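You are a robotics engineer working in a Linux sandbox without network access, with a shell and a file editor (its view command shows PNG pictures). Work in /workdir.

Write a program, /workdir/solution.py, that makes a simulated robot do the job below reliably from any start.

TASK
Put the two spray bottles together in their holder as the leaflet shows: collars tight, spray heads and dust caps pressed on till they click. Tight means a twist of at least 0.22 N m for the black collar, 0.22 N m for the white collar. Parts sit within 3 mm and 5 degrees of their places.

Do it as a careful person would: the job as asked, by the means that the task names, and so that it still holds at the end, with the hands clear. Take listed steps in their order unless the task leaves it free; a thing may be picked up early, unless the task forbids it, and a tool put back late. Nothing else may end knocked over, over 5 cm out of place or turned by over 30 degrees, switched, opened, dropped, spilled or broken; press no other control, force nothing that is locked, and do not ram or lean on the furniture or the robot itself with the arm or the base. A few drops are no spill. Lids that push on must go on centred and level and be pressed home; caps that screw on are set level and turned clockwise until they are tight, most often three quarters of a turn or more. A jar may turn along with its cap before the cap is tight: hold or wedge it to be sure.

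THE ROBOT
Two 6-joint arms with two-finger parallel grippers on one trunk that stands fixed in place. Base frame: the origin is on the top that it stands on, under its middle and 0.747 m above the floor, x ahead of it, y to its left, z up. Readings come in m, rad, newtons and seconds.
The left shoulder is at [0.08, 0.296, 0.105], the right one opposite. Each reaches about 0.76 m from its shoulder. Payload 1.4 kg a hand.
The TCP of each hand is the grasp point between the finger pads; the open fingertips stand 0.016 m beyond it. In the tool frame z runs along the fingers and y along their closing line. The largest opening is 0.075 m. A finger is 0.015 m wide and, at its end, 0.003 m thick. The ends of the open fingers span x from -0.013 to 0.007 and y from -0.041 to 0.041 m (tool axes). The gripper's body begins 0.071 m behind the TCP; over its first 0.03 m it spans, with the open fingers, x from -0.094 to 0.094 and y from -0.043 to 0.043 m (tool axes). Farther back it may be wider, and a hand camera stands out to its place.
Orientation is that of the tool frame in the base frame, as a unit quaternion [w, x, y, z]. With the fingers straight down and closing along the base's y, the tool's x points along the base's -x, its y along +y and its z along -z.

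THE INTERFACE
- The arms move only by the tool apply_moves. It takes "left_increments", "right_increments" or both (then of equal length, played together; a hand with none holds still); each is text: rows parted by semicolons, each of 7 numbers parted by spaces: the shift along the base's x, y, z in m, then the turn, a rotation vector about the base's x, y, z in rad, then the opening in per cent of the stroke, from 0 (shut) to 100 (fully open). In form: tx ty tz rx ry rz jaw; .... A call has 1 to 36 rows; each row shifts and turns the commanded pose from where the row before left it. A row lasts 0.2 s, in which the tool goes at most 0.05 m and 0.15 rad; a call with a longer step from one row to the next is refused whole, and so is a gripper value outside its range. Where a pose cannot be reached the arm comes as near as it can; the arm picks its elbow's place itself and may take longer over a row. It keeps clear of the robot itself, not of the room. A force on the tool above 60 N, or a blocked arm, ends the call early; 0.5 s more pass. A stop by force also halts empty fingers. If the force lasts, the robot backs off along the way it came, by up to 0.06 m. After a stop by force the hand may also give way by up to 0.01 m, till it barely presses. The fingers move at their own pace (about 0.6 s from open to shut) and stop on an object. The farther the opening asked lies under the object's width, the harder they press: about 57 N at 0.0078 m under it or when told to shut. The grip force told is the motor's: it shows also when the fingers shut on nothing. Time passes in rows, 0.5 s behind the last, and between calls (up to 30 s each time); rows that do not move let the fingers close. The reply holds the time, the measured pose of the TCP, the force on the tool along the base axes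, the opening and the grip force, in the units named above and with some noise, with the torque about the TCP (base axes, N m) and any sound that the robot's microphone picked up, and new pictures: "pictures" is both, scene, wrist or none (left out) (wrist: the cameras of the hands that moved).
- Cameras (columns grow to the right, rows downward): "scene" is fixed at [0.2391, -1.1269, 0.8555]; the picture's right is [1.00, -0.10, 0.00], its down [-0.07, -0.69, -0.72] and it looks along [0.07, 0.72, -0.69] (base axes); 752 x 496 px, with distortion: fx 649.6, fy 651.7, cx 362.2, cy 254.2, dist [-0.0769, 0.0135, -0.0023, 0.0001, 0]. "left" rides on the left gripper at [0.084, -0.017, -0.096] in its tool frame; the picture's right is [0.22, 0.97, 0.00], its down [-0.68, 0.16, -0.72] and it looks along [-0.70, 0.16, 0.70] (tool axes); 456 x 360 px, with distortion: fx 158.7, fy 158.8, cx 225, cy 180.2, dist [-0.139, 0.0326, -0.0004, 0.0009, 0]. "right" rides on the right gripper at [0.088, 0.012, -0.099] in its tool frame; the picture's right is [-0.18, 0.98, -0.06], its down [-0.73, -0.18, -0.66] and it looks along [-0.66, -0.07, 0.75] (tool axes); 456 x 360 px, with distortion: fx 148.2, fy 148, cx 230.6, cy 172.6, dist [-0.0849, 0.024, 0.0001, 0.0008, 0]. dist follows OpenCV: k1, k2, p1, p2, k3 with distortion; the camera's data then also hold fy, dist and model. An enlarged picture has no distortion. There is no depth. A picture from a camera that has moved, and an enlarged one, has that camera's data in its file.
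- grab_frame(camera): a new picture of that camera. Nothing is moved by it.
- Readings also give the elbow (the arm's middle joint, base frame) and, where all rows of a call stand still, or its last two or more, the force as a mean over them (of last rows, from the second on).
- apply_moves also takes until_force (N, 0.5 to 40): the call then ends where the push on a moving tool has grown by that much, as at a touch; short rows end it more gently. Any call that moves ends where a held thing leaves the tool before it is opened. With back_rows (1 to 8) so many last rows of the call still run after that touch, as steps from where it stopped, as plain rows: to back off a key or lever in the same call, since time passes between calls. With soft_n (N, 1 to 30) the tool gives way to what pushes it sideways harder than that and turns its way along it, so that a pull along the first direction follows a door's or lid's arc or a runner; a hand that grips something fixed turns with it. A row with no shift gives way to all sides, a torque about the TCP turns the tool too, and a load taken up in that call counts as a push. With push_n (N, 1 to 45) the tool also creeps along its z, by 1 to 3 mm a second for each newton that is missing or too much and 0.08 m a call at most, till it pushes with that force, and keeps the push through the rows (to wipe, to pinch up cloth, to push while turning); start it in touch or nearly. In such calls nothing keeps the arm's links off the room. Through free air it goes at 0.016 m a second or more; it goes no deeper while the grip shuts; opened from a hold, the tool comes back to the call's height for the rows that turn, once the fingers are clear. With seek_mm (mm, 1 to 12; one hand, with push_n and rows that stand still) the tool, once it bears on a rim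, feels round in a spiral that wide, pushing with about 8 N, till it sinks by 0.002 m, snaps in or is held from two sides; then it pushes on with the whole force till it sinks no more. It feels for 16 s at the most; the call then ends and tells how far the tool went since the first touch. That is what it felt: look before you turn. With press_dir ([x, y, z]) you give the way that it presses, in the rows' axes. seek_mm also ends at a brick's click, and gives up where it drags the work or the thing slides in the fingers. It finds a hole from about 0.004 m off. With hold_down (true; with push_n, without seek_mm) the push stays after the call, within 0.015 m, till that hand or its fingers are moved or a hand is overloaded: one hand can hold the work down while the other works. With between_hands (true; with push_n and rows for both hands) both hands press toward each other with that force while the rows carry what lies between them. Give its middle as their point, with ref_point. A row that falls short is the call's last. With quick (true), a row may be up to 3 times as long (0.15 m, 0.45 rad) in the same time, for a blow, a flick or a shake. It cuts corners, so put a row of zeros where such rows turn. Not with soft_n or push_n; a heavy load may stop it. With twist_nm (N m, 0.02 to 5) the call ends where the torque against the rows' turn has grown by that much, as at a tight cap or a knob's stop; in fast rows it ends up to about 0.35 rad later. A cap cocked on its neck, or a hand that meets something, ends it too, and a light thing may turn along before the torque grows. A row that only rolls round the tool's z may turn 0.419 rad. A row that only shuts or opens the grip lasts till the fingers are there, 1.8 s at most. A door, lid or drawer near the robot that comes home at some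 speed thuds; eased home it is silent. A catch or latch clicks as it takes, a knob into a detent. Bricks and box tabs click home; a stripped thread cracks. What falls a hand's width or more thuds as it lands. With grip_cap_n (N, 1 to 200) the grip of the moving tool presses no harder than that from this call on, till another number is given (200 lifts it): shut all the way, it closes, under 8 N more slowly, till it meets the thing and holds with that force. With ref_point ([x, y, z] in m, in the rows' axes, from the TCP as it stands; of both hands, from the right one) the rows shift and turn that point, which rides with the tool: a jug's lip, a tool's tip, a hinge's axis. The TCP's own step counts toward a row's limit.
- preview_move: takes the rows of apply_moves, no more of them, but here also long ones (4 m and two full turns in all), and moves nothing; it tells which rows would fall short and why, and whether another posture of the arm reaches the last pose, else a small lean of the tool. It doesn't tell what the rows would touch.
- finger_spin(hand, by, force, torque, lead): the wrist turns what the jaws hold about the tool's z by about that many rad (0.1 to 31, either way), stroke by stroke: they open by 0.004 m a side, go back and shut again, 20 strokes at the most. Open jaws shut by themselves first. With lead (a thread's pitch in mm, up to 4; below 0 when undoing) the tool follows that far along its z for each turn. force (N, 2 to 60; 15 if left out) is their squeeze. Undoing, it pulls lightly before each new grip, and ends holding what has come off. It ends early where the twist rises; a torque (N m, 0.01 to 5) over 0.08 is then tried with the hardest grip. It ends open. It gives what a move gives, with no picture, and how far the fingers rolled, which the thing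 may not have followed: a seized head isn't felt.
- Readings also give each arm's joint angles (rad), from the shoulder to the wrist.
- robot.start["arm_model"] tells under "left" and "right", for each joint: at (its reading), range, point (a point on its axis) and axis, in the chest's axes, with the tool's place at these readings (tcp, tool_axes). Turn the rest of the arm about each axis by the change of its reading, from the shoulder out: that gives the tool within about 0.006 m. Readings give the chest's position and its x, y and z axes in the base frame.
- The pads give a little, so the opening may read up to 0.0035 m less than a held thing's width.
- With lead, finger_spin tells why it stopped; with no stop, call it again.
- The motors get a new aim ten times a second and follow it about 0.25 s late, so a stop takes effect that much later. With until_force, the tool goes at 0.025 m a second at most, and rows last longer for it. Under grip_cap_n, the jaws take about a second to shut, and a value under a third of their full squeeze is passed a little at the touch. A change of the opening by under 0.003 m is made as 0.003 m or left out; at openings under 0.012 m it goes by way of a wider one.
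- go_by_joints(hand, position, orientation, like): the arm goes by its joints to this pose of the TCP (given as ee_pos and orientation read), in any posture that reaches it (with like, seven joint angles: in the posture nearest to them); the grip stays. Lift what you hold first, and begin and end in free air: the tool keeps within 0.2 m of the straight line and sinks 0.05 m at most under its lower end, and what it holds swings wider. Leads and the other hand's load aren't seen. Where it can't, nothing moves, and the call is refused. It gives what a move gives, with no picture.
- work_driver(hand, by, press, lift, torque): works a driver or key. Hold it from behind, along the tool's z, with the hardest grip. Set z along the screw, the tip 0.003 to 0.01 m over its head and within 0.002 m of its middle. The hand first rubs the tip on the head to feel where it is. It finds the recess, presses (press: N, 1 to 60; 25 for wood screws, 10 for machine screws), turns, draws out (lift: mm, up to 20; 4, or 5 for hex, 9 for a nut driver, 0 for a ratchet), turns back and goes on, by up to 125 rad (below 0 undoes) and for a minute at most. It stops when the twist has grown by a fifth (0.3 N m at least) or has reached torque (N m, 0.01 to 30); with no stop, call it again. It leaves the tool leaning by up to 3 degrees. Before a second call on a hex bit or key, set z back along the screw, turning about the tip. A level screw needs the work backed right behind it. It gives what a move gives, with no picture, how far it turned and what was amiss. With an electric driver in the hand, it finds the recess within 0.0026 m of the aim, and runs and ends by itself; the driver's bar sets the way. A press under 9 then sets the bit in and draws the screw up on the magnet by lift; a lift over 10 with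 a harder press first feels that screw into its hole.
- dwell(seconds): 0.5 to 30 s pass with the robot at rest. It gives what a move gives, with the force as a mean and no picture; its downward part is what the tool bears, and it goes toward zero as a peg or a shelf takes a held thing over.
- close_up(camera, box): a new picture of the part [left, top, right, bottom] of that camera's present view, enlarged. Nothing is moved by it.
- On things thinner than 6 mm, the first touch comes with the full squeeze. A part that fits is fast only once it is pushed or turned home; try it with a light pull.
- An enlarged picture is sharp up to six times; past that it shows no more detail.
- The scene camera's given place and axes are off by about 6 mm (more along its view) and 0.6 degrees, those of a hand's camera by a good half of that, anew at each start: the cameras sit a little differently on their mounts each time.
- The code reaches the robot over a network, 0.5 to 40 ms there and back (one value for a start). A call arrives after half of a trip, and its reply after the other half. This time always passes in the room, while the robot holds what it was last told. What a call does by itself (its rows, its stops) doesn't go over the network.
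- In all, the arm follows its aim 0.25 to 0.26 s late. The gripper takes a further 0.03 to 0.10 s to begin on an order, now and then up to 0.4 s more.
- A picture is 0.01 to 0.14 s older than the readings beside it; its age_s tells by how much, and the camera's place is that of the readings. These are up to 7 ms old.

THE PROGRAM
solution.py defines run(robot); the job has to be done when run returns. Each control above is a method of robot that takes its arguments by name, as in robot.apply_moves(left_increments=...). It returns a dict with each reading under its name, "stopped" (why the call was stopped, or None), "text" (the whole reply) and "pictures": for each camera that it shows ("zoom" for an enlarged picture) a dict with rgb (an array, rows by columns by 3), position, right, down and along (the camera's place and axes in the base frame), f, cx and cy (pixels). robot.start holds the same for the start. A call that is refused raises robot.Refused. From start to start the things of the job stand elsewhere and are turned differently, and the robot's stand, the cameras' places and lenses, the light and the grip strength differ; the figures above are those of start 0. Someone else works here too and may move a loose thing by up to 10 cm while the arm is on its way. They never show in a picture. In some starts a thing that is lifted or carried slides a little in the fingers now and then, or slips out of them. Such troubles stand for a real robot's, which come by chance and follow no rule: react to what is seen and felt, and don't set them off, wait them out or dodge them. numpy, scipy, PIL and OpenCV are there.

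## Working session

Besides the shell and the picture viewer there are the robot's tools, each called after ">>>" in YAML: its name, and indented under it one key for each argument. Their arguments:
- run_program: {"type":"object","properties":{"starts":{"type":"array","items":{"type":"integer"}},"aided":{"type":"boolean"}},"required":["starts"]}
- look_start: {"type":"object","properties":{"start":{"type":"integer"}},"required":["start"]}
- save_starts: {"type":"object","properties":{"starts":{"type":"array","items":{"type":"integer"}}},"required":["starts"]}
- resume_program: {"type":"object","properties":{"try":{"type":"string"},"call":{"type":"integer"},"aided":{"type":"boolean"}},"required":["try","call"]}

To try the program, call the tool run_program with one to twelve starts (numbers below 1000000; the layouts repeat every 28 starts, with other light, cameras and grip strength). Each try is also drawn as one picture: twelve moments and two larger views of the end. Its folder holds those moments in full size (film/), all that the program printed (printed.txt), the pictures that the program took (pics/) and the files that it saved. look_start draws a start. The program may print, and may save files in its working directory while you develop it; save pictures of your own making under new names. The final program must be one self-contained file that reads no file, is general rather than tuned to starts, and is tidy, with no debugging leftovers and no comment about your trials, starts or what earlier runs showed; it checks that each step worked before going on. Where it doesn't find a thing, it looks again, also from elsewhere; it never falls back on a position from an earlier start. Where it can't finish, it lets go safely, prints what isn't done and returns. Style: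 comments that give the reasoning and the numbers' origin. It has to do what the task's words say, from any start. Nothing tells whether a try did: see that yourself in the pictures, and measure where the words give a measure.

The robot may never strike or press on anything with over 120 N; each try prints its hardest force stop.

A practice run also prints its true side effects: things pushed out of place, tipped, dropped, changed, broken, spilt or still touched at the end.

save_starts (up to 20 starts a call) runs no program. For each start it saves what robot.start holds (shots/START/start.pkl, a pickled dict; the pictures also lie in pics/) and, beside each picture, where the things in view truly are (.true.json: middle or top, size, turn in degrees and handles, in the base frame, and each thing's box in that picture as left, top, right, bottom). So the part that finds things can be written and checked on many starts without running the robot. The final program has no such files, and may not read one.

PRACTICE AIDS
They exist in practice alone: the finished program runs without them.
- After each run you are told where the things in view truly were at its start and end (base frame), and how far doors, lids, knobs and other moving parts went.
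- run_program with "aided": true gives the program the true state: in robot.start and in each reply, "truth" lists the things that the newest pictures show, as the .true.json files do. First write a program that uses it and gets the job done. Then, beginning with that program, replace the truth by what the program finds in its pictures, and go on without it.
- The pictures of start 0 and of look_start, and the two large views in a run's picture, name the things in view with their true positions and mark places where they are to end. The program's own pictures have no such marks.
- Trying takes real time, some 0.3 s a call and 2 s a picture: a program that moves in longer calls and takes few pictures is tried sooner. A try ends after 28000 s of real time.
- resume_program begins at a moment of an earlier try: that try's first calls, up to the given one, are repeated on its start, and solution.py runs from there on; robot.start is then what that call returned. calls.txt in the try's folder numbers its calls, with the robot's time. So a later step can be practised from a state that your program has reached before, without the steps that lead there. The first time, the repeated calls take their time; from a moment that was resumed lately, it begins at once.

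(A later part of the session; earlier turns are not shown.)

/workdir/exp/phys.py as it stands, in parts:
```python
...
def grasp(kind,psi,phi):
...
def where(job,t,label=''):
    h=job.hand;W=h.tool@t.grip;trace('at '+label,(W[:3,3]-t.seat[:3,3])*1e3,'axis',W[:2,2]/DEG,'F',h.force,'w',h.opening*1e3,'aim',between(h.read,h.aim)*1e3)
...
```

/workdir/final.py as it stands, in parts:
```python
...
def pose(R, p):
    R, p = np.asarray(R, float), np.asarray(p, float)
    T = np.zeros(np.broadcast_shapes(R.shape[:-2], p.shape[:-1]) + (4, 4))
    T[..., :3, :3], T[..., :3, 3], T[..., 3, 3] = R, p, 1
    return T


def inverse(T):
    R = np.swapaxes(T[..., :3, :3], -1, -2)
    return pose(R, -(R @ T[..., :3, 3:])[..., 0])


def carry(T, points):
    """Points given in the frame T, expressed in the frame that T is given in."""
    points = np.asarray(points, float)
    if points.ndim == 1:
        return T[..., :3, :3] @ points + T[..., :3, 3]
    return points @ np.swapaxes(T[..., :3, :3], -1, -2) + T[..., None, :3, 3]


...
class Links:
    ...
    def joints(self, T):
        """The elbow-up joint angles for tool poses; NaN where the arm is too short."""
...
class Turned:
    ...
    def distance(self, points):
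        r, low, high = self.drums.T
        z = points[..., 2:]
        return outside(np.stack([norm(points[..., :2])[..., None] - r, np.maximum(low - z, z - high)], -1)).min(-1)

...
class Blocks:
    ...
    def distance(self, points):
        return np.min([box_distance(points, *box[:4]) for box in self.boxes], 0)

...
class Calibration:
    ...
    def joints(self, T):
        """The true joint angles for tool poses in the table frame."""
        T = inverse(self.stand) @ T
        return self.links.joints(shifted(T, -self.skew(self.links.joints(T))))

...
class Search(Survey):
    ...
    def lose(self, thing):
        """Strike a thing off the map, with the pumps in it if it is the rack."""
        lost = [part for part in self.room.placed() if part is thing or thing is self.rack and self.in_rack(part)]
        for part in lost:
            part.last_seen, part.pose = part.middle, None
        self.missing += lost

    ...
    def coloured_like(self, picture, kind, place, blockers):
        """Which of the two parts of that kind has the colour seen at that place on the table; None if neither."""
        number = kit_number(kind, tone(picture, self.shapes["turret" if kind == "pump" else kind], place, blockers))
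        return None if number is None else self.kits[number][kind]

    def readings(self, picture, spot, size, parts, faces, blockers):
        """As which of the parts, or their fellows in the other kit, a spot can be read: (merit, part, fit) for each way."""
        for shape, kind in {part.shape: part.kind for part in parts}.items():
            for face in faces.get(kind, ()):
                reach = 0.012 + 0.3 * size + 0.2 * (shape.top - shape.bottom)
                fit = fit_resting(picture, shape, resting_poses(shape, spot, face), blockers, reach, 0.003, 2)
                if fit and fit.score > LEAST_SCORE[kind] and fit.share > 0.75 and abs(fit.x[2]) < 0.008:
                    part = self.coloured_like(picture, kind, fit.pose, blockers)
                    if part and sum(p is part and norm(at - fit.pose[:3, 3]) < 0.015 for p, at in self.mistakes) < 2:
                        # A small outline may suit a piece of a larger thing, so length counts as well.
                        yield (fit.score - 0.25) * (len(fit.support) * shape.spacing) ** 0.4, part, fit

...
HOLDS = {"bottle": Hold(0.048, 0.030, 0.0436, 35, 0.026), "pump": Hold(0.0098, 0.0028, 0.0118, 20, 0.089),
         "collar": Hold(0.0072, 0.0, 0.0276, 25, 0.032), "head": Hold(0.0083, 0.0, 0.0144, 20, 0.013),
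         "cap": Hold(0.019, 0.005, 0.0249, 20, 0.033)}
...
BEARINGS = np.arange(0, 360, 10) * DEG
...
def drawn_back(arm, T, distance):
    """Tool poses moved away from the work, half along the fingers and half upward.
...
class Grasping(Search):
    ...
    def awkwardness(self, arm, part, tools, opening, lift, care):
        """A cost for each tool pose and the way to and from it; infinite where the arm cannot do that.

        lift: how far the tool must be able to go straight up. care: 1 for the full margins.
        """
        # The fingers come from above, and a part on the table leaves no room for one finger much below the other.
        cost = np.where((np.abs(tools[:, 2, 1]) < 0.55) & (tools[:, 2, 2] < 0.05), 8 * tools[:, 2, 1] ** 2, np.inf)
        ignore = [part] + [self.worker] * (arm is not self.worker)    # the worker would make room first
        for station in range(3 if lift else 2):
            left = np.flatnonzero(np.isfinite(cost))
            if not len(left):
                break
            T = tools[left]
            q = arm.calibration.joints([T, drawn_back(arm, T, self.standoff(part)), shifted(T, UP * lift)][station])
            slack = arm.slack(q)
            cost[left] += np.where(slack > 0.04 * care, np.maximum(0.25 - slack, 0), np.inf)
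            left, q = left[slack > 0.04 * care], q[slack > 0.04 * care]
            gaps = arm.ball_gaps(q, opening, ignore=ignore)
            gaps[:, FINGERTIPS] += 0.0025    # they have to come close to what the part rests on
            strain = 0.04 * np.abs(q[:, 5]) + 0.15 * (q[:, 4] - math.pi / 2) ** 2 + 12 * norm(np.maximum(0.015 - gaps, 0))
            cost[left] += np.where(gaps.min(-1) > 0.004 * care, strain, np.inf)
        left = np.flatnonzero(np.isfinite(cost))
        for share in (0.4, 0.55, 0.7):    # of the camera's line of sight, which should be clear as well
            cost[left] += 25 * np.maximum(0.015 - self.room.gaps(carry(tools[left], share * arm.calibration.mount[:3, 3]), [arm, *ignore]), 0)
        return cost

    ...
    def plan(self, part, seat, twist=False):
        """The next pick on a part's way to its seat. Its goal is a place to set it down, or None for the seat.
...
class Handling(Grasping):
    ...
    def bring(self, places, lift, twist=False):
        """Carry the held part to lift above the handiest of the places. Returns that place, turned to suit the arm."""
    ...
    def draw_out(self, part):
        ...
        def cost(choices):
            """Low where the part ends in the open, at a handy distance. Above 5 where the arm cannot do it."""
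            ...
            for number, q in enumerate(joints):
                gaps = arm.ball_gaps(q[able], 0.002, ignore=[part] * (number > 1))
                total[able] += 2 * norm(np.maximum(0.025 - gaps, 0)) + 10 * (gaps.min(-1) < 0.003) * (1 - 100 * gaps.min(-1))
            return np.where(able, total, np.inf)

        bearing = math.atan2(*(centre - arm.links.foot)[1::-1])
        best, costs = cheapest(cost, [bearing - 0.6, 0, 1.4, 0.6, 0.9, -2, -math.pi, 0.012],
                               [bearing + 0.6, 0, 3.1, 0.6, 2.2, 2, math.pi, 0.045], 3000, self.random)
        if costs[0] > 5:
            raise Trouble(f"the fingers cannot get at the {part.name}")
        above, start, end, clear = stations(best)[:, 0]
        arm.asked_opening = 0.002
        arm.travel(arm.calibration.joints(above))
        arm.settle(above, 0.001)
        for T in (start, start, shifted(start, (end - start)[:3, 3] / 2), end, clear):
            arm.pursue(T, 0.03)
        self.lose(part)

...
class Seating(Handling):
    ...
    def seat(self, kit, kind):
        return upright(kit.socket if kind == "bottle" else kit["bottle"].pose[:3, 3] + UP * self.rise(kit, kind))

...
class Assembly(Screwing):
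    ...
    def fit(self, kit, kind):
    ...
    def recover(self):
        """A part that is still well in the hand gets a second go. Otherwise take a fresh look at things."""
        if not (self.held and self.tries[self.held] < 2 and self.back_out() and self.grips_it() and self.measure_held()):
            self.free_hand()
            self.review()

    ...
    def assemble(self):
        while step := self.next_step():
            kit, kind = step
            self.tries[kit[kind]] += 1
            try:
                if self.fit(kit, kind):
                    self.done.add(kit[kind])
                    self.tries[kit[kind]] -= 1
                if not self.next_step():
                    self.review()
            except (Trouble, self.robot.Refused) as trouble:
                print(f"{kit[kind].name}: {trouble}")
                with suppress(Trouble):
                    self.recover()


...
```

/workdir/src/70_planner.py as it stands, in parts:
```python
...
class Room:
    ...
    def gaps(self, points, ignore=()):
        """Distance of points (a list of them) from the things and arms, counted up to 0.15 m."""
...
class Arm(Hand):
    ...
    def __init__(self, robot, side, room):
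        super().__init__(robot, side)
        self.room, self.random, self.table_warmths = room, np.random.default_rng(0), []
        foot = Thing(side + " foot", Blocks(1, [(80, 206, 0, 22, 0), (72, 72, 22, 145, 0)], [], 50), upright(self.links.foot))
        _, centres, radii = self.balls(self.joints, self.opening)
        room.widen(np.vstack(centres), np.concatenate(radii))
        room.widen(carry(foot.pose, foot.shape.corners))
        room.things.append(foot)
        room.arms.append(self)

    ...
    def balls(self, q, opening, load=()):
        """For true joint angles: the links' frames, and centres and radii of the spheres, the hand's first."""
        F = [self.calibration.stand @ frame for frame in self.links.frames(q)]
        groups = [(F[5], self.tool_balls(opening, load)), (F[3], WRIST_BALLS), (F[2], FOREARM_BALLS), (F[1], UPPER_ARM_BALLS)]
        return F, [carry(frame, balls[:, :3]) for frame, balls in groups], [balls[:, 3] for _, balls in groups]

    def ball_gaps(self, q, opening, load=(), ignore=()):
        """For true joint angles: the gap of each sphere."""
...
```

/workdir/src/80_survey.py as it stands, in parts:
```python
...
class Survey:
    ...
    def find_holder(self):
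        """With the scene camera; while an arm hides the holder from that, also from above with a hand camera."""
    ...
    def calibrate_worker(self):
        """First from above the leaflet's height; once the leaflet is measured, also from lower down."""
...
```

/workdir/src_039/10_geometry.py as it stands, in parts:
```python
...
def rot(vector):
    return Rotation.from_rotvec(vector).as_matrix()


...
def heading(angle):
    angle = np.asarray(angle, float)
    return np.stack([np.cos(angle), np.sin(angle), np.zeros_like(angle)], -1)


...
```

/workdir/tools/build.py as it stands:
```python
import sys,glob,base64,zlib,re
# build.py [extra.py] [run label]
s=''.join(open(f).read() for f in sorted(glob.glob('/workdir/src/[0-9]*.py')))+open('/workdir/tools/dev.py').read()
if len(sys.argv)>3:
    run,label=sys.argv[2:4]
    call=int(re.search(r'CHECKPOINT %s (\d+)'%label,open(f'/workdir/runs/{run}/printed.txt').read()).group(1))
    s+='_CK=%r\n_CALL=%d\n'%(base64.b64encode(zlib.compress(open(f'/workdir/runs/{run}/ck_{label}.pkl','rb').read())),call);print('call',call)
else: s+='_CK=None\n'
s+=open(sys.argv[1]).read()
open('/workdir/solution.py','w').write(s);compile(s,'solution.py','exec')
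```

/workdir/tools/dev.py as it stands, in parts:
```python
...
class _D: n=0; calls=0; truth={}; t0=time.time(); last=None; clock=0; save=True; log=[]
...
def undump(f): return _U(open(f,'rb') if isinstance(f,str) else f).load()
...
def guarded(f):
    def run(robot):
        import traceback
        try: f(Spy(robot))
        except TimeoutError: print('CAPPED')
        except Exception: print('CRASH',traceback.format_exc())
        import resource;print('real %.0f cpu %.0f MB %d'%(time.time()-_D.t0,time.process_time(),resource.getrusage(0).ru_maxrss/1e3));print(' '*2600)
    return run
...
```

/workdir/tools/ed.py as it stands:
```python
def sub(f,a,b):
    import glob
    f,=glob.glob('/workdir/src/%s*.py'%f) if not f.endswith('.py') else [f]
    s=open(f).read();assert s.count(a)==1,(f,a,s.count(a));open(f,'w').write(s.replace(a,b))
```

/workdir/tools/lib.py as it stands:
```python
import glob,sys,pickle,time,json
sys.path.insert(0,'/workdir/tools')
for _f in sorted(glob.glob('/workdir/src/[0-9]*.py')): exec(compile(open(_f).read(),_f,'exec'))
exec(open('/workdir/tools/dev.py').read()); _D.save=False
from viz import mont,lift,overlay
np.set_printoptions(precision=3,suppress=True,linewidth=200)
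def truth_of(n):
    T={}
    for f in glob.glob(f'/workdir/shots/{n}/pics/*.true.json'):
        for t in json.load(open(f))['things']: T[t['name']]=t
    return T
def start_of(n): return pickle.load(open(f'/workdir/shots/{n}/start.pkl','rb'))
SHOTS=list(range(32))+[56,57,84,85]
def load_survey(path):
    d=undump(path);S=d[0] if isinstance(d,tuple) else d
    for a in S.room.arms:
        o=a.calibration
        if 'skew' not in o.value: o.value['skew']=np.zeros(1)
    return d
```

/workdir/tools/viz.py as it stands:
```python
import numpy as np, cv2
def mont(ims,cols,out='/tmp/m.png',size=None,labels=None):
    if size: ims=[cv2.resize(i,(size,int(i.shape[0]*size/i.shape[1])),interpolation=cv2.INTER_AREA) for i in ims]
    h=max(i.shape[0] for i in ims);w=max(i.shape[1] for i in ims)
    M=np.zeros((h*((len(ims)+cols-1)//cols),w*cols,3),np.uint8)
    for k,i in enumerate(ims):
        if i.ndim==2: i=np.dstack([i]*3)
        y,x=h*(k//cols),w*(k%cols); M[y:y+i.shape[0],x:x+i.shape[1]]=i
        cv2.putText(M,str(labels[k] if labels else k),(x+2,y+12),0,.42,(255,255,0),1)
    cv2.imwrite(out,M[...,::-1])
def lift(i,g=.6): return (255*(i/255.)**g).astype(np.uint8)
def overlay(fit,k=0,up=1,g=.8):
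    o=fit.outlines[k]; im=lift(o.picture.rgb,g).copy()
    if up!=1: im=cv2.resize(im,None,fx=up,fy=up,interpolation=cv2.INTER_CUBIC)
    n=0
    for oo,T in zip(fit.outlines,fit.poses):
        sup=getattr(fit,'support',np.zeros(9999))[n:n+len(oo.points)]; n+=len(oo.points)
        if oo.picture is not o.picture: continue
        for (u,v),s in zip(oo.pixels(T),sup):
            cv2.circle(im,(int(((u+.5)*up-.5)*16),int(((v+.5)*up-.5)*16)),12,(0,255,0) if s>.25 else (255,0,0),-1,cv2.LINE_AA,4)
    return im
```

```bash
cd /workdir && cat > /tmp/e.py <<'E'
exec(open('/workdir/tools/ed.py').read())
sub('82','''                    part = self.coloured_like(picture, kind, fit.pose, blockers)
                    if part and sum(''','''                    if self.leaflet.shape.distance(carry(inverse(self.leaflet.pose) @ fit.pose, shape.middle)) < 0.006:
                        continue    # a corner of the card, which has the outline of a pale cap
                    part = self.coloured_like(picture, kind, fit.pose, blockers)
                    if part and sum(''')
sub('85','''        if costs[0] > 5:
            raise''','''        if costs[0] > 5:
            self.lose(part)    # it may be something else, after all
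            raise''')
E
python /tmp/e.py; awk '/CHECKPOINT collar1_793/{f=1} f' runs/039_start248/printed.txt | grep -vE "lower|press|stops so far|twist|presented|holder \[|fingers \[" | cut -c1-150 | head -150
```

```text
CHECKPOINT collar1_793 793 real 1270
#795 see white collar [f167 s0.70 sh1.00] [ 1.43 -0.48  0.04 -1.03] [f168 s0.41 sh1.00] [ 2.19  0.4  -3.66  1.27] [ -58.74 -515.71   -0.06]
#795 lead 0.352
#795 plan white collar right goal 38 tilt 0 w 0.028 costs [0.32 0.22 0.15 5.71] play 0.012
#797 see white collar [f169 s0.64 sh1.00] [ 0.41  0.19  0.04 -0.38] [ -58.32 -515.53   -0.02]
#800 see white collar [f170 s0.61 sh1.00] [-0.1   0.04  0.01 -0.27] [ -58.42 -515.49   -0.  ]
#805 held white collar [f171 s0.58 sh0.83] [-0.39 -0.36 -1.38  7.04  3.55 -0.02] w 27.700
#809 held white collar [f172 s0.57 sh0.83] [ 0.2   0.1  -0.27  3.26 -0.71  0.01] w 27.700
#829 see white collar [f173 s0.73 sh1.00] [-0.75 -2.04  0.2  -0.92] [f174 s0.41 sh1.00] [-0.86 -1.33 -4.09  2.19] [160.45  -1.32   0.2 ]
#829 lead 0.378
#829 plan white collar left goal 1 tilt 45 w 0.028 costs [0.27 2.56 0.99 0.  ] play 0.012
#831 see white collar [f175 s0.41 sh1.00] [-0.86  1.57  0.95 -0.62] [159.59   0.25   1.16]
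#835 see white collar [f176 s0.36 sh1.00] [-0.26  0.   -0.31  0.74] [159.33   0.26   0.84]
#840 held white collar [f177 s0.42 sh0.79] [ 0.17  0.22  0.19 -1.62 42.36  1.6 ] w 27.700
#843 held white collar [f178 s0.43 sh0.80] [-0.05  0.    0.04  1.2  -2.5  -1.3 ] w 27.700
#844 see blue bottle [f179 s0.41 sh0.45] [ 2.35  1.5   0.64 -0.21] [ 129.3  -243.75    7.89]
#845 see white pump [f180 s0.59 sh0.49] [ 2.94 -1.23 -0.16 -0.92] [ 130.04 -243.3   100.24]
#855 held white collar [f181 s0.47 sh0.80] [  2.05   0.11  -3.    -4.44 -25.24   4.48] w 27.700
#855 LEFT white collar 20.532 [ 1.19  2.89 21.18] [0. 0. 0.] False
#872 held white collar [f182 s0.50 sh0.79] [ 0.02 -0.71 -0.02  3.07  2.19 -3.25] w 27.700
#872 LEFT white collar 8.099 [-0.85 -0.61  8.18] [-0.08  1.1   0.  ] False
#886 held white collar [f183 s0.47 sh0.76] [ 0.1   0.63  0.52  1.64 29.55 -1.71] w 27.700
#886 LEFT white collar 8.487 [ 1.13 -3.59  8.19] [ 0.08 -1.1   0.  ] False
#899 held white collar [f184 s0.49 sh0.75] [-0.02  0.08  0.   -0.53  1.98  0.59] w 27.700
#899 LEFT white collar 8.162 [ 0.6  -3.87  8.27] [ 0.16 -2.19  0.  ] False
#915 held white collar [f185 s0.47 sh0.69] [ -0.18   0.01  -0.4   -0.73 -28.04   0.76] w 27.700
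#915 LEFT white collar 7.753 [ 1.98 -1.16  8.25] [1.1  0.08 0.  ] False
#927 held white collar [f186 s0.50 sh0.81] [ 0.01 -0.71 -0.07  1.06  3.16 -1.19] w 27.700
#927 LEFT white collar 7.745 [-2.17 -0.68  7.83] [-1.1  -0.08  0.  ] False
#939 held white collar [f187 s0.50 sh0.73] [ 0.04  0.67 -0.05 -0.26 -0.32  0.36] w 27.700
#939 LEFT white collar 8.063 [1.12 1.49 8.14] [-0.16  2.19  0.  ] False
#953 held white collar [f188 s0.51 sh0.77] [-0.06  0.01  0.04  0.04  4.51 -0.03] w 27.700
#953 LEFT white collar 7.711 [-0.58 -0.72  7.8 ] [0. 0. 0.] False
#967 held white collar [f189 s0.52 sh0.77] [-0.02  0.02  0.01 -0.85  3.32  0.91] w 27.700
#967 LEFT white collar 8.675 [ 0.55 -6.24  8.83] [ 0.24 -3.29  0.  ] False
#983 held white collar [f190 s0.45 sh0.73] [ 0.03 -0.01  0.    0.66  1.12 -0.71] w 27.700
#983 LEFT white collar 7.147 [-0.23  3.11  7.16] [-0.24  3.29  0.  ] False
#995 held white collar [f191 s0.51 sh0.70] [ 0.03 -0.   -0.06 -0.3  -0.55  0.31] w 27.700
#995 LEFT white collar 7.796 [1.31 0.69 7.91] [0.99 1.62 0.  ] False
#1007 held white collar [f192 s0.50 sh0.79] [-0.16 -0.01  0.15 -0.66  7.49  0.73] w 27.700
#1007 LEFT white collar 7.840 [-2.14 -2.39  7.94] [-0.99 -1.62  0.  ] False
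#1026 held white collar [f193 s0.56 sh0.64] [ 0.13  0.02  0.13  0.71 14.3  -0.77] w 27.700
#1026 LEFT white collar 4.166 [-1.54  0.11  4.06] [-1.21  1.46  0.  ] False
#1038 held white collar [f194 s0.55 sh0.71] [ -0.12   0.01  -0.12   0.2  -12.16  -0.22] w 27.700
#1038 LEFT white collar 7.948 [ 1.34 -3.64  8.2 ] [ 1.21 -1.46  0.  ] False
white collar: the white collar does not go in
#1039 TROUBLE TRUE [0.136, -0.25, 0.107] z[0.096, 0.117] yaw 178 tilt 1
#1047 see amber bottle [f195 s0.44 sh0.82] [ 0.05 -0.4   0.74  0.92] [ 135.65 -178.25    8.91]
#1048 see blue bottle [f196 s0.51 sh0.25] [-0.3   0.91  0.02  0.07] [ 126.41 -243.19    8.2 ]
CHECKPOINT collar1_1048 1048 real 1562
#1049 see white collar [f197 s0.52 sh0.95] [0.12 0.78 1.06 0.1 ] [ 126.53 -242.41   98.18]
#1049 plan white collar right goal 1 tilt 10 w 0.028 costs [0.62 0.63 0.09 0.  ] play 0.012
#1049 renew
#1053 see white collar [f198 s0.59 sh0.95] [ 0.88 -0.06  0.1   0.54] [ 127.3  -243.25   97.22]
#1056 see white collar [f199 s0.53 sh0.95] [ 0.02 -0.3  -0.35  1.28] [ 127.32 -243.56   96.87]
#1061 held white collar [f200 s0.55 sh0.76] [-0.22 -0.33 -0.46 -2.31  9.21  0.39] w 27.600
#1065 see blue bottle [f201 s0.11 sh0.54] [ 0.06 -0.71 -0.11  0.04] [f202 s0.42 sh0.46] [-0.64 -1.12  1.07  0.37] [ 126.47 -243.9     8.09]
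#1065 caught True
#1066 held white collar [f203 s0.51 sh0.81] [ 0.01 -0.01  0.03 -1.07 -1.94  0.19] w 27.400
#1066 present [1.01 1.05] [ 0.25 -0.05  0.21 -1.66  1.46  0.14]
#1068 held blue bottle [f204 s0.66 sh0.89] [-0.07 -0.06  0.16 -1.36  5.04  0.24] w 27.400
#1091 held blue bottle [f208 s0.60 sh0.89] [  0.03  -0.04  -0.05  -0.5  -17.94   0.1 ] w 27.400
#1107 held blue bottle [f210 s0.59 sh0.89] [  0.06   0.03  -0.09  -0.89 -10.27   0.16] w 27.400
#1125 held blue bottle [f212 s0.61 sh0.88] [  0.     0.02   0.01  -1.48 -24.56   0.23] w 27.400
#1140 held blue bottle [f214 s0.58 sh0.88] [-0.09 -0.08  0.07 -2.62 -9.78  0.33] w 27.400
#1153 held blue bottle [f216 s0.63 sh0.88] [ 0.03  0.05 -0.04 -0.87 -5.94  0.12] w 27.400
#1164 held blue bottle [f218 s0.63 sh0.88] [-0.03  0.03  0.02  0.76 -2.94 -0.09] w 27.400
white collar: the left hand has no room to turn the blue bottle
#1168 TROUBLE TRUE [0.249, -0.156, 0.207] z[0.188, 0.226] yaw 36 tilt 78
#1170 held blue bottle [f219 s0.66 sh0.88] [-0.06 -0.01  0.07  0.69 -2.34 -0.09] w 27.400
CHECKPOINT bottle1_1170 1170 real 1841
blue bottle: the blue bottle cannot be set down as it is held
#1170 TROUBLE TRUE [0.254, -0.108, 0.197] z[0.16, 0.234] yaw 27 tilt 78
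#1172 held blue bottle [f220 s0.65 sh0.88] [-0.04 -0.01  0.04 -0.05 -0.04  0.  ] w 27.400
CHECKPOINT bottle1_1172 1172 real 1843
blue bottle: the blue bottle cannot be set down as it is held
#1172 TROUBLE TRUE [0.254, -0.108, 0.197] z[0.16, 0.234] yaw 27 tilt 78
#1175 held blue bottle [f221 s0.48 sh0.88] [ 0.02 -0.09 -0.02 -2.52  0.55  0.28] w 27.400
#1194 see amber bottle [f222 s0.76 sh0.07] [ 0.68 -0.   -0.01  0.01] [ 136.29 -177.85    8.16]
#1196 see amber bottle [f223 s0.36 sh0.65] [ 1.46 -0.07  0.16  2.32] [ 137.07 -177.92    8.34]
CHECKPOINT bottle1_1196 1196 real 1881
#1198 see blue bottle [f224 s0.41 sh1.00] [0.15 0.6  0.53 4.36] [151.95 -36.01   0.53]
#1198 lead 0.060
#1198 plan blue bottle left goal 1 tilt 30 w 0.044 costs [0.01 1.17 0.26 0.  ] play 0.012
#1201 see blue bottle [f225 s0.46 sh1.00] [-0.73  1.06  1.51  1.94] [151.22 -34.96   2.05]
#1204 see blue bottle [f226 s0.40 sh1.00] [-0.5   0.49 -0.46  3.33] [150.72 -34.46   1.58]
#1212 held blue bottle [f227 s0.44 sh0.61] [ 0.76 -0.16  1.    4.15 38.59 -2.51] w 44.300
#1213 margin 0.012
#1213 renew
#1216 held blue bottle [f228 s0.53 sh0.52] [ 0.1  -0.08  0.27  5.4  14.8  -3.45] w 44.300
#1225 held blue bottle [f229 s0.49 sh0.54] [ 0.69  0.04  0.25  0.96 42.03 -0.57] w 44.300
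#1225 LEFT blue bottle 16.388 [ 1.65  2.18 15.89] [0. 0. 0.] False
#1239 held blue bottle [f230 s0.52 sh0.32] [ -4.78   0.6    2.82   0.58 -55.16  -0.05] w 44.300
#1239 LEFT blue bottle 1.198 [-4.05 -2.89  1.59] [0.65 0.89 0.  ] False
#1243 see blue bottle [f231 s0.47 sh0.78] [-0.17  0.65  1.39  0.39] [ 126.54 -243.45    9.57]
CHECKPOINT collar1_1243 1243 real 2021
#1243 plan white collar right goal 1 tilt 10 w 0.028 costs [0.74 0.75 0.09 0.  ] play 0.012
#1243 renew
#1247 see white collar [f232 s0.58 sh0.65] [-0.96 -0.45 -0.79  2.08] [ 125.59 -243.9    92.49]
#1250 see white collar [f233 s0.54 sh0.67] [ 0.35 -0.    0.12  0.  ] [ 125.94 -243.91   92.61]
#1255 held white collar [f234 s0.58 sh0.50] [-0.43 -0.18  0.35  6.44  9.21 -1.18] w 27.600
#1259 see blue bottle [f235 s0.15 sh0.39] [ 9.56 -0.79 -0.02 -0.04] [f236 s0.33 sh0.68] [-1.94 -0.09 -0.69  2.64] [ 136.1  -244.24    9.55]
#1259 caught True
#1260 held white collar [f237 s0.50 sh0.80] [-0.11 -0.08  0.14  5.24 -2.26 -0.97] w 27.400
#1260 present [0.98 1.02] [ 0.29 -0.04  0.21 -1.53  1.44  0.1 ]
#1262 held blue bottle [f238 s0.61 sh0.88] [-0.08 -0.12  0.18 -2.84  5.51  0.53] w 27.400
#1283 held blue bottle [f242 s0.63 sh0.88] [ -0.15  -0.04   0.13  -4.72 -18.21   0.83] w 27.400
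#1298 held blue bottle [f244 s0.60 sh0.87] [-0.1   0.05  0.23 -0.66 -4.8   0.09] w 27.400
#1313 held blue bottle [f246 s0.69 sh0.87] [-0.02 -0.02  0.22  3.65  0.39 -0.61] w 27.000
white collar: turned with 0.38 N m
CHECKPOINT bottle1_1317 1317 real 2234
#1317 renew
#1320 held blue bottle [f247 s0.48 sh0.74] [-0.03  0.05  0.05 -0.84 -2.55  0.13] w 27.000
#1339 held blue bottle [f248 s0.43 sh0.60] [-0.09 -0.02  0.03 -0.55 -8.83  0.08] w 27.000
#1339 LEFT blue bottle -0.183 [ 0.95  0.25 -0.19] [0. 0. 0.] False
#1343 see blue bottle [f249 s0.58 sh0.74] [ 0.99 -0.47 -0.27  0.75] [ 127.7  -244.57    7.91]
CHECKPOINT head1_1343 1343 real 2301
#1345 see white head [f250 s0.84 sh1.00] [ 1.14  0.3   0.04 -0.69] [f251 s0.65 sh1.00] [ 1.06  0.84 -0.52 -0.58] [ 131.14 -530.79    0.12]
#1345 lead 0.253
#1345 plan white head right goal 1 tilt 25 w 0.014 costs [0.19 0.59 0.37 0.  ] play 0.012
#1347 see white head [f252 s0.80 sh1.00] [ 0.08 -0.17  0.04 -0.69] [ 131.23 -530.96    0.16]
#1350 see white head [f253 s0.80 sh1.00] [ 0.32  0.18 -0.19 -0.78] [ 131.55 -530.78   -0.03]
#1358 held white head [f254 s0.73 sh0.62] [-0.25 -0.27 -0.1   1.58  3.36 -0.7 ] w 13.900
#1361 held white head [f255 s0.65 sh0.62] [-0.03  0.02  0.05  1.05 -0.   -0.5 ] w 13.900
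#1362 see blue bottle [f256 s0.42 sh0.70] [-0.16  0.28 -0.12  0.65] [ 127.55 -244.29    7.79]
#1363 pinpoint [f257 s0.44 sh1.00] [-0.37  0.15 -0.25]
#1381    >> apply_moves heard: snap
#1382 held white head [f258 s0.67 sh0.62] [ 0.13  0.02 -0.12  0.79  1.99 -0.36] w 13.900
#1382 LEFT white head 0.086 [0.59 0.57 0.18] [0. 0. 0.] True
CHECKPOINT cap1_1385 1385 real 2350
#1387 see clear cap [f259 s0.87 sh1.00] [-0.45 -1.01 -0.3  -0.16] [f260 s0.56 sh1.00] [-0.44 -1.2   0.9   0.64] [ 178.23 -358.7    13.08]
#1389 see clear cap [f261 s0.79 sh1.00] [ 0.24  0.54 -0.48 -1.39] [f262 s0.61 sh1.00] [ 0.2   0.72 -1.44 -1.46] [ 178.48 -358.18   12.59]
#1389 lead 0.485
#1389 plan clear cap right goal 19 tilt 75 w 0.025 costs [0.31 0.28 0.65 4.95] play 0.012
#1391 see clear cap [f263 s0.77 sh1.00] [-0.02  0.21  0.64  2.78] [ 178.43 -357.94   13.24]
#1394 see clear cap [f264 s0.78 sh1.00] [-0.16 -0.56 -0.11 -1.26] [ 178.29 -358.51   13.13]
#1395    >> apply_moves right hand out of reach, approached as far as the arm can: row 2 (row 2: the arm would meet the robot's body; short by 0.008 m
#1395 renew
clear cap: the arm was stopped (a row fell short)
#1396 TROUBLE TRUE [0.171, -0.372, 0.004] z[-0.009, 0.017] yaw -134 tilt 90
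#1398 see amber bottle [f265 s0.56 sh0.55] [ 0.37 -0.08  0.14  0.44] [ 135.97 -177.93    8.31]
#1399 see blue bottle [f266 s0.48 sh0.66] [-0.16 -1.41 -0.12 -0.08] [ 126.56 -245.51    8.06]
CHECKPOINT cap1_1399 1399 real 2371
#1401 see clear cap [f267 s0.85 sh1.00] [-0.09 -0.09 -0.01  0.88] [f268 s0.63 sh1.00] [-0.17 -0.12  1.39  2.75] [ 178.19 -358.59   13.12]
#1403 see clear cap [f269 s0.76 sh1.00] [ 0.31  0.22 -0.27 -0.88] [f270 s0.58 sh1.00] [ 0.56  0.38 -1.12  0.07] [ 178.51 -358.37   12.85]
#1403 lead 0.390
#1403 plan clear cap right goal 14 tilt 70 w 0.025 costs [0.28 0.27 0.61 4.96] play 0.012
#1405 see clear cap [f271 s0.81 sh1.00] [-0.31  0.22  0.21 -0.75] [ 178.2  -358.16   13.06]
#1406    >> apply_moves right hand out of reach, approached as far as the arm can: row 2 (row 2: the arm would meet the robot's body; short by 0.004 m
#1406 renew
```

```bash
cd /workdir && cat src/86_seating.py
```

```text
# ---------------------------------------------------------------------------------------------
# Putting parts onto their seats, and pressing heads and caps home.
# ---------------------------------------------------------------------------------------------

# How far above the bottle's bottom each part's origin ends, and the collar's where its thread begins.
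RISES = {"pump": 0.0903, "collar": 0.087, "head": 0.1078, "cap": 0.094}
LEAD = 0.003 / (2 * math.pi)    # of the thread, per rad
THREAD = 15.0                   # rad from its beginning to tight
# A part that is held up by less than this has gone in: about half way to the rim on which it would stand otherwise.
GONE_IN = {"bottle": 0.004, "pump": 0.004, "collar": 0.0018, "head": 0.008, "cap": 0.0032}
# Where to try, in steps of the parts' play: along the camera's view, in which it errs most, and across.
PECKS = 0.0011 * np.array([(0, 0), (-1, 0), (1, 0), (2, 0), (0, 1), (0, -1), (-2, 0), (0, 0), (3, 0), (-3, 0),
                           (-1.4, 1), (1.4, -1), (-1.4, -1), (1.4, 1)])
PRESSING_POINT = np.array([0.004, 0, 0.015])    # where the shut fingertips bear, in the tool frame
HARDEST_PRESS = 54                              # N; a fifth is lost in the joints, and push fits take up to 38


class Seating(Handling):
    def rise(self, kit, kind):
        return (RISES[kind] - (kind == "collar") * kit.turned * LEAD) * self.scale

    def seat(self, kit, kind):
        return upright(kit.socket if kind == "bottle" else kit["bottle"].pose[:3, 3] + UP * self.rise(kit, kind))

    def is_seated(self, kit, kind):
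        """Look whether a part is on its seat. It counts as gone only if close views from both sides do not show it."""
        part = kit[kind]
        part.pose = self.seat(kit, kind)
        for side in (None, self.holder.pose[:3, 1], -self.holder.pose[:3, 1]):
            if side is not None and not self.come_close(part, side) or self.measure(part, 0.005, 0.002):
                return True
        self.lose(part)
        return False

    def take_aim(self, kit):
        """Measure the held part and what it goes onto from one posture, so that the arm's errors cancel."""
        part, bottle, pump = self.held, kit["bottle"], kit["pump"]
        seen = {part: self.measure_held() or part.kind == "cap"}    # a clear cap hardly shows against a light wall
        if part is not bottle:
            seen[bottle] = self.measure(bottle, 0.005)
        # By the third try both have been looked at from elsewhere, and it is this view that is poor.
        if not all(seen.values()) and self.tries[part] < 3:
            raise Trouble(f"the {min(seen, key=seen.get).name} is not seen where it should be")
        point = self.seat(kit, part.kind)[:3, 3]
        if part.kind == "collar" and pump.pose is not None and self.measure(pump, 0.004):
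            point[:2] += 0.6 * (pump.pose[:2, 3] - point[:2])    # its flange may stand out over the neck
        return point

    def pinpoint(self, kit):
        """How far what the held head or cap goes over stands off the bottle's axis; it has play, and the bottle may lean."""
        arm, for_head = self.worker, self.held.kind == "head"
        shape, place = self.shapes["stem" if for_head else "collar"], self.seat(kit, "pump" if for_head else "collar")
        picture = arm.look(surround(shape, place, 0.008))
        if picture is None:
            return np.zeros(3)
        to_camera, blockers = inverse(picture.eye), self.blockers(picture, kit["bottle"])
        fit = best_fit(Fit([(picture, shape, blockers)], lambda x: [to_camera @ shifted(place, x)], [0.001] * 3, (picture.eye @ T - place)[:3, 3])
                       for _, T in likely_places(picture, shape, [to_camera @ place], blockers, 0.004))
        trace("pinpoint", fit, fit and fit.x * 1e3)
        return fit.x * [1, 1, 0] if fit and fit.score > 0.25 and fit.share > 0.3 else np.zeros(3)

    def has_caught(self, kit, lift):
        """Raise the held part from where it has landed, and see whether the bottle comes along."""
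        bottle = kit["bottle"]
        self.worker.settle(shifted(self.landing, UP * lift), 0.002)
        _, fits = self.sighting(bottle, [bottle.pose, shifted(bottle.pose, UP * lift)], 0.006, 0.002)
        fit = best_fit(filter(None, fits))
        if fit and fit.pose[2, 3] - bottle.pose[2, 3] < 0.4 * lift:
            self.landing = None
        trace("caught", self.landing is not None)
        return self.landing is not None

    def push_head(self, kit):
        """A head fits too closely to drop over the stem, so it is pushed. Returns whether the stem has taken it."""
        arm, point = self.worker, carry(self.grip, self.held.shape.middle)
        arm.grip(0, grip_cap_n=50)
        arm.press(point, HARDEST_PRESS)
        self.landing = arm.tool
        if not arm.clicked:
            self.measure_held()
            if not self.has_caught(kit, 0.008):    # half the socket's depth, so the bottle stays in it
                return False
            arm.settle(self.landing, 0.002)
        return True

    def insert(self, kit):
        """Take the held part down onto its seat. Where it lands on a rim, it is lifted and tried a little aside."""
        arm, part = self.worker, self.held
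        height = lift = HOLDS[part.kind].lift
        place = self.bring([self.seat(kit, part.kind)], lift, part.kind == "collar")
        place[:3, 3], arm.clicked = self.take_aim(kit), False
        if part.kind == "pump":    # once its tube is in, the neck is seen from much nearer
            height = 0.026 + arm.descend(shifted(place, UP * 0.026) @ inverse(self.grip), lift - 0.026)
            place[:3, 3] = self.take_aim(kit)
        along = unit((place[:3, 3] - (arm.tool @ arm.calibration.mount)[:3, 3]) * [1, 1, 0])
        for number, aside in enumerate(PECKS @ [along, np.cross(UP, along)]):
            if part.kind in ("head", "cap"):
                place[:3, 3] = self.seat(kit, part.kind)[:3, 3] + self.pinpoint(kit)
            far = 3 if height > 0.05 else 1    # the end of a pump's tube swings wider
            left = arm.descend(shifted(place, far * aside) @ inverse(self.grip), height)
            self.landing = arm.tool if part.kind in ("collar", "head") and left < 0.009 else None
            if part.kind != "pump" or left > 0.01:    # too little shows of a pump in its bottle
                self.measure_held()
            trace("LEFT", part.name, left * 1e3, (self.held_pose - place)[:3, 3] * 1e3, aside * 1e3, arm.clicked)
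            left = self.held_pose[2, 3] - place[2, 3]
            if arm.clicked or left < GONE_IN[part.kind] * (1 + number / 20):
                self.landing = arm.tool
                if part.kind != "head" or arm.clicked or self.push_head(kit):
                    return place
            height = left + 0.004
            arm.pursue(shifted(arm.tool, UP * (place[2, 3] + height - self.held_pose[2, 3])))
        raise Trouble(f"the {part.name} does not go in")

    def pressing_pose(self, part, top):
        """The arm, and its tool pose, that can best push down on the top of a part with the shut fingertips."""
        tilts = np.arange(5, 70, 5) * DEG
        turns = (SPINS[:, None, :3, :3] @ about(1, -tilts) @ FINGERS_DOWN).reshape(-1, 3, 3)
        tools = pose(turns, top) @ upright(-PRESSING_POINT)
        choices = []
        for arm in self.room.arms:
            q, loaded = arm.calibration.joints(tools), arm.bearing_down(tools, HARDEST_PRESS, PRESSING_POINT)
            # The less of the push the soft wrist has to bear, the truer it is.
            cost = self.awkwardness(arm, part, tools, 0, 0.02, 0.5) + 3 * norm(loaded - q) + (arm is not self.worker)
            cost = np.where(arm.slack(loaded) > 0, cost, np.inf)
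            choices.append((cost.min(), arm, tools[cost.argmin()]))
        cost, arm, T = min(choices, key=lambda choice: choice[0])
        trace("pressing", cost, arm.side, arm.calibration.joints(T), T[:3, 2])
        if not np.isfinite(cost):
            raise Trouble(f"neither arm can press on the {part.name}")
        return arm, T

    def press_with_tips(self, kit, part):
        arm, T = self.pressing_pose(part, carry(self.seat(kit, part.kind), UP * part.shape.top))
        self.employ(arm)
        arm.asked_opening, arm.clicked = 0.0, False
        arm.travel(arm.calibration.joints(shifted(T, UP * 0.02)))
        before = self.seat(kit, part.kind)
        self.measure(kit["bottle"], 0.005)
        # A cap that has withstood two presses is probably cocked, so further ones go round its top.
        aside = 0.004 * heading(2.1 * self.presses[part]) * (part.kind == "cap" and self.presses[part] > 2)
        T = shifted(T, (self.seat(kit, part.kind) - before)[:3, 3] + aside)
        # Feel for it first: a push into thin air would be a lunge. What it covers stands 6 mm lower.
        height = arm.descend(shifted(T, -UP * 0.004), 0.016)
        trace("touch", height * 1e3 - 4)
        felt = height > 0.0015 and arm.press(PRESSING_POINT, HARDEST_PRESS)
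        arm.pursue(shifted(T, UP * 0.02))
        if not (felt or arm.clicked or self.is_seated(kit, part.kind)):
            raise Trouble(f"the {part.name} has not stayed on")

    def press_home(self, kit, part):
        """Press on a head or cap that sits on its seat but has not clicked."""
        self.presses[part] += 1
        if part.kind == "cap" or self.presses[part] % 2:
            self.press_with_tips(kit, part)
        else:    # the fingertips may have cocked the head, and would slide off it; the pads set it straight
            self.seize_in_place(part, shifted(self.seat(kit, "head"), UP * 0.005))
            if not self.push_head(kit):
                self.insert(kit)
            self.release()
        if not self.worker.clicked:
            raise Trouble(f"the {part.name} has not clicked")
```

```bash
cd /workdir && awk '/CHECKPOINT cap1_1410/{f=1} f' runs/039_start248/printed.txt | grep -E "plan|LEFT|>>|TROUBLE|^clear|CHECK|touch|pressing" | grep -v "stops so far" | cut -c1-330 | head -50; grep -h "would meet" runs/03[5-9]_start*/printed.txt | wc -l;  grep -c "would meet" runs/03[5-9]_start*/printed.txt | grep -v ":0"; cat > /tmp/c.py <<'E'
exec(open('/workdir/tools/lib.py').read())
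job=undump('runs/039_start248/ck_cap1_1399.pkl'); kit=job.kits[1]; part=kit['cap']
pick=job.plan(part,job.seat(kit,'cap')); arm=pick.arm
T=part.pose@pick.turned@pick.grasp.tool
for d in (0,.02,.04):
    q=arm.calibration.joints(drawn_back(arm,T,d)); g=arm.ball_gaps(q[None],pick.opening,ignore=[part])[0]; o=np.argsort(g)[:14]; print(q,o,g[o]*1e3)
    F,c,r=arm.balls(q,pick.opening); print(' cam',c[0][47]-arm.links.foot,'rail',c[0][41]-arm.links.foot,'gaps',g[34:]*1e3)
E
python /tmp/c.py
```

```text
CHECKPOINT cap1_1410 1410 real 2387
#1414 plan clear cap right goal 17 tilt 70 w 0.025 costs [0.29 0.31 0.61 4.9 ] play 0.012
#1417    >> apply_moves right hand out of reach, approached as far as the arm can: row 2 (row 2: the arm would meet the robot's body; short by 0.005 m and 0.0 rad)
clear cap: the arm was stopped (a row fell short)
#1418 TROUBLE TRUE [0.171, -0.372, 0.004] z[-0.009, 0.017] yaw -134 tilt 90
CHECKPOINT cap1_1421 1421 real 2407
#1425 plan clear cap right goal 31 tilt -65 w 0.025 costs [0.38 0.24 0.57 4.96] play 0.012
#1462 plan clear cap left goal 1 tilt 70 w 0.025 costs [0.21 0.14 0.61 0.  ] play 0.012
#1492 LEFT clear cap 7.523 [ 2.59 -1.93  8.28] [0. 0. 0.] False
#1506 LEFT clear cap 8.497 [-2.39  3.77  7.09] [-0.44  1.01  0.  ] False
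#1519 LEFT clear cap 9.450 [ 1.12 -0.92  9.47] [ 0.44 -1.01  0.  ] False
#1536 LEFT clear cap 5.834 [ 0.04 -3.51  5.9 ] [ 0.88 -2.02  0.  ] False
#1550 LEFT clear cap 7.100 [0.42 0.38 7.18] [1.01 0.44 0.  ] False
#1563 LEFT clear cap 9.616 [-0.5  -0.31  9.65] [-1.01 -0.44  0.  ] False
#1583 LEFT clear cap 5.396 [-1.04  0.51  5.53] [-0.88  2.02  0.  ] False
#1600 LEFT clear cap 5.107 [ 0.64 -1.08  5.22] [0. 0. 0.] False
#1615 LEFT clear cap 5.862 [ 2.36 -4.03  6.  ] [ 1.32 -3.02  0.  ] False
#1633 LEFT clear cap 5.560 [-1.01  2.26  5.58] [-1.32  3.02  0.  ] False
#1651 LEFT clear cap 1.131 [-0.5   0.56  1.19] [0.39 1.85 0.  ] False
#1654 pressing 2.908 left [-1.33  0.61  1.1   0.74  1.98  0.43] [-0.24 -0.66 -0.71]
#1665 touch 10.642
clear cap: the clear cap has not clicked
#1673 TROUBLE TRUE [0.132, -0.245, 0.115] z[0.098, 0.132] yaw 126 tilt 0
CHECKPOINT cap1_1676 1676 real 2723
#1676 pressing 2.864 left [-1.34  0.6   1.11  0.74  1.98  0.43] [-0.24 -0.66 -0.71]
#1691 touch 2.057
#1694    >> apply_moves heard: snap
8
runs/035_start145/printed.txt:1
runs/037_start180/printed.txt:3
runs/038_start218/printed.txt:1
runs/039_start248/printed.txt:3
#0 plan clear cap right goal 14 tilt 70 w 0.025 costs [0.278 0.269 0.611 4.964] play 0.012
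[-1.317 -0.269  2.637  0.965  1.294  0.997] [ 1 18  0 17  3 20 26 29  2 19  6 23 32 30] [ 3.807  3.807  7.569  7.569 10.877 10.877 12.478 14.511 17.033 17.033 19.368 19.368 21.881 22.695]
 cam [ 0.155 -0.05   0.16 ] rail [ 0.027 -0.153  0.071] gaps [ 27.49   59.285  70.047  46.125  51.432  68.125  39.445  53.423  54.444  72.352  63.592  72.453  86.12   53.193  69.579  73.056 108.    112.    102.     95.    102.    112.    112.    112.
  52.884  91.383 110.   ]
[-1.334 -0.31   2.575  1.073  1.298  0.98 ] [30  1 18  0 17 34 23 26  3 20 29 27  2 19] [18.938 23.503 23.503 27.265 27.265 27.396 28.425 28.438 30.573 30.573 34.208 34.3   36.729 36.729]
 cam [ 0.153 -0.052  0.18 ] rail [ 0.024 -0.156  0.091] gaps [ 27.396  60.063  77.394  52.677  70.309  84.88   58.258  69.899  74.141  89.866  66.62   76.986  95.488  73.093  87.48   74.822 108.    112.    102.     95.    102.    112.    112.    112.
  51.35   89.38  110.   ]
[-1.35  -0.339  2.508  1.173  1.301  0.963] [30 34 27 31 24 28 23  1 18 25 20 17  0 26] [15.403 30.358 34.629 39.938 41.279 42.134 42.432 43.199 43.199 43.391 44.155 46.961 46.961 47.035]
 cam [ 0.151 -0.055  0.2  ] rail [ 0.022 -0.158  0.111] gaps [ 30.358  60.989  88.087  55.171  78.844 101.824  77.497  87.555  93.837 108.075  69.264  84.755  99.039  93.003  95.077  81.029 108.    112.    102.     95.    102.    112.    112.    112.
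  50.148  87.809 110.   ]
```

```bash
cd /workdir && cat > /tmp/e.py <<'E'
exec(open('/workdir/tools/ed.py').read())
sub('86','''    def insert(self, kit):
        """Take the held part down onto its seat. Where it lands on a rim, it is lifted and tried a little aside."""
        arm, part = self.worker, self.held
        height = lift = HOLDS[part.kind].lift
        place = self.bring([self.seat(kit, part.kind)], lift, part.kind == "collar")
''','''    def bring_to_seat(self, kit):
        kind = self.held.kind
        try:
            return self.bring([self.seat(kit, kind)], HOLDS[kind].lift, kind == "collar")
        except Trouble:
            if kind != "bottle":
                raise
        # A bottle that has turned between the pads may go in leaning, for its socket has play and it rights itself.
        return self.bring(pose(rot(0.06 * heading(BEARINGS[::3])), kit.socket), HOLDS[kind].lift)

    def insert(self, kit):
        """Take the held part down onto its seat. Where it lands on a rim, it is lifted and tried a little aside."""
        arm, part, place = self.worker, self.held, self.bring_to_seat(kit)
        height = lift = HOLDS[part.kind].lift
''')
sub('70','''        self.room, self.random, self.table_warmths = room, np.random.default_rng(0), []
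''','''        self.room, self.random, self.table_warmths = room, np.random.default_rng(0), []
        self.mishaps = np.zeros((0, 6))    # the postures in which something has gone wrong
''')
sub('84','''            cost[left] += np.where(gaps.min(-1) > 0.004 * care, strain, np.inf)
''','''            strain += 0.4 * np.exp(-(cdist(q, arm.mishaps) / 0.5) ** 2).sum(1)    # so that the next try is another one
            cost[left] += np.where(gaps.min(-1) > 0.004 * care, strain, np.inf)
''')
sub('90','''        if not (self.held and self.tries[self.held] < 2''','''        self.worker.mishaps = np.vstack([self.worker.mishaps, self.worker.joints])
        if not (self.held and self.tries[self.held] < 2''')
sub('90','''                    self.tries[kit[kind]] -= 1
''','''                    self.tries[kit[kind]] -= 1
                    self.worker.mishaps = self.worker.mishaps[:0]
''')
E
python /tmp/e.py; echo "Arm.mishaps=np.zeros((0,6))" >> tools/dev.py; awk '/CHECKPOINT head1/{f=1} f' runs/039_start250/printed.txt | grep -E "plan|LEFT|>>|TROUBLE|^white|CHECK|touch|pressing|draw|held" | grep -v "stops so far" | cut -c1-200 | head -30; grep -E "draw|CHECK" runs/039_start250/printed.txt | cut -c1-120; cat src/10_geometry.py | sed -n 1,60p
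```

```text
CHECKPOINT head1_721 721 real 1150
#723 draw 0.446 [-0.64  0.    1.75  0.6   1.52  1.08 -2.66  0.03]
#741 draw 0.444 [-0.46  0.    1.76  0.6   1.74  1.15 -2.74  0.03]
#765 draw 0.435 [-1.02  0.    1.81  0.6   1.33  0.91 -2.79  0.03]
#788 plan white head right goal 17 tilt 45 w 0.014 costs [0.47 0.21 0.99 1.49] play 0.012
#802 held white head [f143 s0.75 sh0.44] [-3.71 -0.02 -0.72 -1.16 68.79  1.25] w 13.600
white head: the white head cannot be set down as it is held
#803 TROUBLE TRUE [0.642, -0.586, 0.019] z[0.012, 0.027] yaw 73 tilt 1
#805 held white head [f144 s0.70 sh0.54] [  1.96   0.25  -2.58   0.64 -71.82  -1.1 ] w 13.600
CHECKPOINT head1_805 805 real 1247
#807 held white head [f145 s0.72 sh0.46] [-1.65 -0.28  2.62 -2.03 71.95  2.13] w 13.600
#820 held white head [f148 s0.72 sh0.52] [  1.59   0.27  -2.21   0.95 -71.22  -1.43] w 13.600
#820 LEFT white head 5.995 [-0.14 -0.33  6.56] [0. 0. 0.] False
#824    >> apply_moves heard: snap
CHECKPOINT cap0_829 829 real 1285
#833 plan grey cap right goal 1 tilt 85 w 0.025 costs [1.08 1.25 0.74 0.  ] play 0.006
#847 held grey cap [f155 s0.28 sh0.73] [-0.85 -1.01 -0.4   0.25  5.09 -2.38] w 23.100
#850 held grey cap [f156 s0.71 sh0.64] [ -0.21   0.65  -0.11   0.37 -12.8   -4.32] w 23.800
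#870 held grey cap [f159 s0.62 sh0.51] [ 0.2   0.08 -0.34  0.29  0.42 -2.85] w 24.100
#870 LEFT grey cap 2.000 [ 0.32 -0.95  1.84] [0. 0. 0.] False
#873 pressing 0.950 right [ 0.08 -0.14  1.87  1.17  1.59  0.08] [ 0.26  0.   -0.97]
#885 touch 3.250
#889    >> apply_moves heard: snap
CHECKPOINT cap1_892 892 real 1355
#896 plan clear cap right goal 1 tilt 55 w 0.025 costs [0.49 0.12 0.48 0.  ] play 0.012
#909 held clear cap [f167 s0.68 sh0.65] [ 0.07  0.42  0.3   1.1  -4.73 -1.52] w 23.100
#912 held clear cap [f168 s0.18 sh0.63] [ -0.19   0.43  -0.03  -1.33 -11.18   1.93] w 23.100
#929 held clear cap [f171 s0.37 sh0.67] [ 0.02 -0.59  0.04  0.28  7.66 -0.45] w 24.500
#929 LEFT clear cap 5.524 [ 1.22 -1.31  5.57] [0. 0. 0.] False
#943 held clear cap [f173 s0.40 sh0.66] [ 0.12  0.   -0.07  0.62  2.5  -0.88] w 24.500
CHECKPOINT bottle0_102 102 real 152
CHECKPOINT bottle1_139 139 real 194
CHECKPOINT pump0_180 180 real 238
CHECKPOINT pump1_244 244 real 291
CHECKPOINT collar0_301 301 real 339
CHECKPOINT bottle0_458 458 real 679
CHECKPOINT collar1_481 481 real 716
CHECKPOINT bottle1_651 651 real 1052
CHECKPOINT head0_673 673 real 1090
CHECKPOINT head1_721 721 real 1150
#723 draw 0.446 [-0.64  0.    1.75  0.6   1.52  1.08 -2.66  0.03]
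#741 draw 0.444 [-0.46  0.    1.76  0.6   1.74  1.15 -2.74  0.03]
#765 draw 0.435 [-1.02  0.    1.81  0.6   1.33  0.91 -2.79  0.03]
CHECKPOINT head1_805 805 real 1247
CHECKPOINT cap0_829 829 real 1285
CHECKPOINT cap1_892 892 real 1355
import math
import re
from collections import Counter, namedtuple
from contextlib import suppress

import numpy as np
import cv2
from scipy import ndimage
from scipy.optimize import least_squares
from scipy.spatial import ConvexHull
from scipy.spatial.distance import cdist
from scipy.spatial.transform import Rotation

MM = 0.001
DEG = math.pi / 180
UP = np.array([0.0, 0.0, 1.0])


# ---------------------------------------------------------------------------------------------
# Geometry. A pose is a 4 x 4 matrix; most helpers also take stacks of them.
# ---------------------------------------------------------------------------------------------

def norm(v):
    return np.linalg.norm(v, axis=-1)


def unit(v):
    v = np.asarray(v, float)
    return v / np.maximum(norm(v), 1e-12)[..., None]


def rot(vector):
    return Rotation.from_rotvec(vector).as_matrix()


def rotvec(matrix):
    return Rotation.from_matrix(matrix).as_rotvec()


def about(axis, angle):
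    """Rotation matrices about the x (0), y (1) or z (2) axis."""
    angle = np.asarray(angle, float)
    R = np.zeros(angle.shape + (3, 3))
    i, j = (axis + 1) % 3, (axis + 2) % 3
    R[..., axis, axis] = 1
    R[..., i, i] = R[..., j, j] = np.cos(angle)
    R[..., j, i] = np.sin(angle)
    R[..., i, j] = -R[..., j, i]
    return R


def pose(R, p):
    R, p = np.asarray(R, float), np.asarray(p, float)
    T = np.zeros(np.broadcast_shapes(R.shape[:-2], p.shape[:-1]) + (4, 4))
    T[..., :3, :3], T[..., :3, 3], T[..., 3, 3] = R, p, 1
    return T


def inverse(T):
    R = np.swapaxes(T[..., :3, :3], -1, -2)
```

```bash
cd /workdir && cat > exp/hold.py <<'E'
def _go(robot):
    job=Assembly(robot)
    blind=int(abs(robot.start['pictures']['scene']['position'][0])*1e4)%2
    print('BLIND',blind)
    spot=Survey.spot_holder; pl=Survey.place_leaflet
    Survey.spot_holder=lambda s,p,l: p is not s.scene and spot(s,p,l)
    if blind: Survey.place_leaflet=lambda s,p,least: pl(s,p,99 if least<2 and _D.calls else least)
    job.find_holder(); print('FOUND',_D.calls,job.holder.middle)
    job.calibrate_worker(); print('CAL',_D.calls,job.holder.middle,math.atan2(job.holder.pose[1,0],job.holder.pose[0,0])%math.pi,len(job.worker.calibration.hand_views))
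run=guarded(_go)
E
python tools/build.py exp/hold.py
```

```text
(no output)
```

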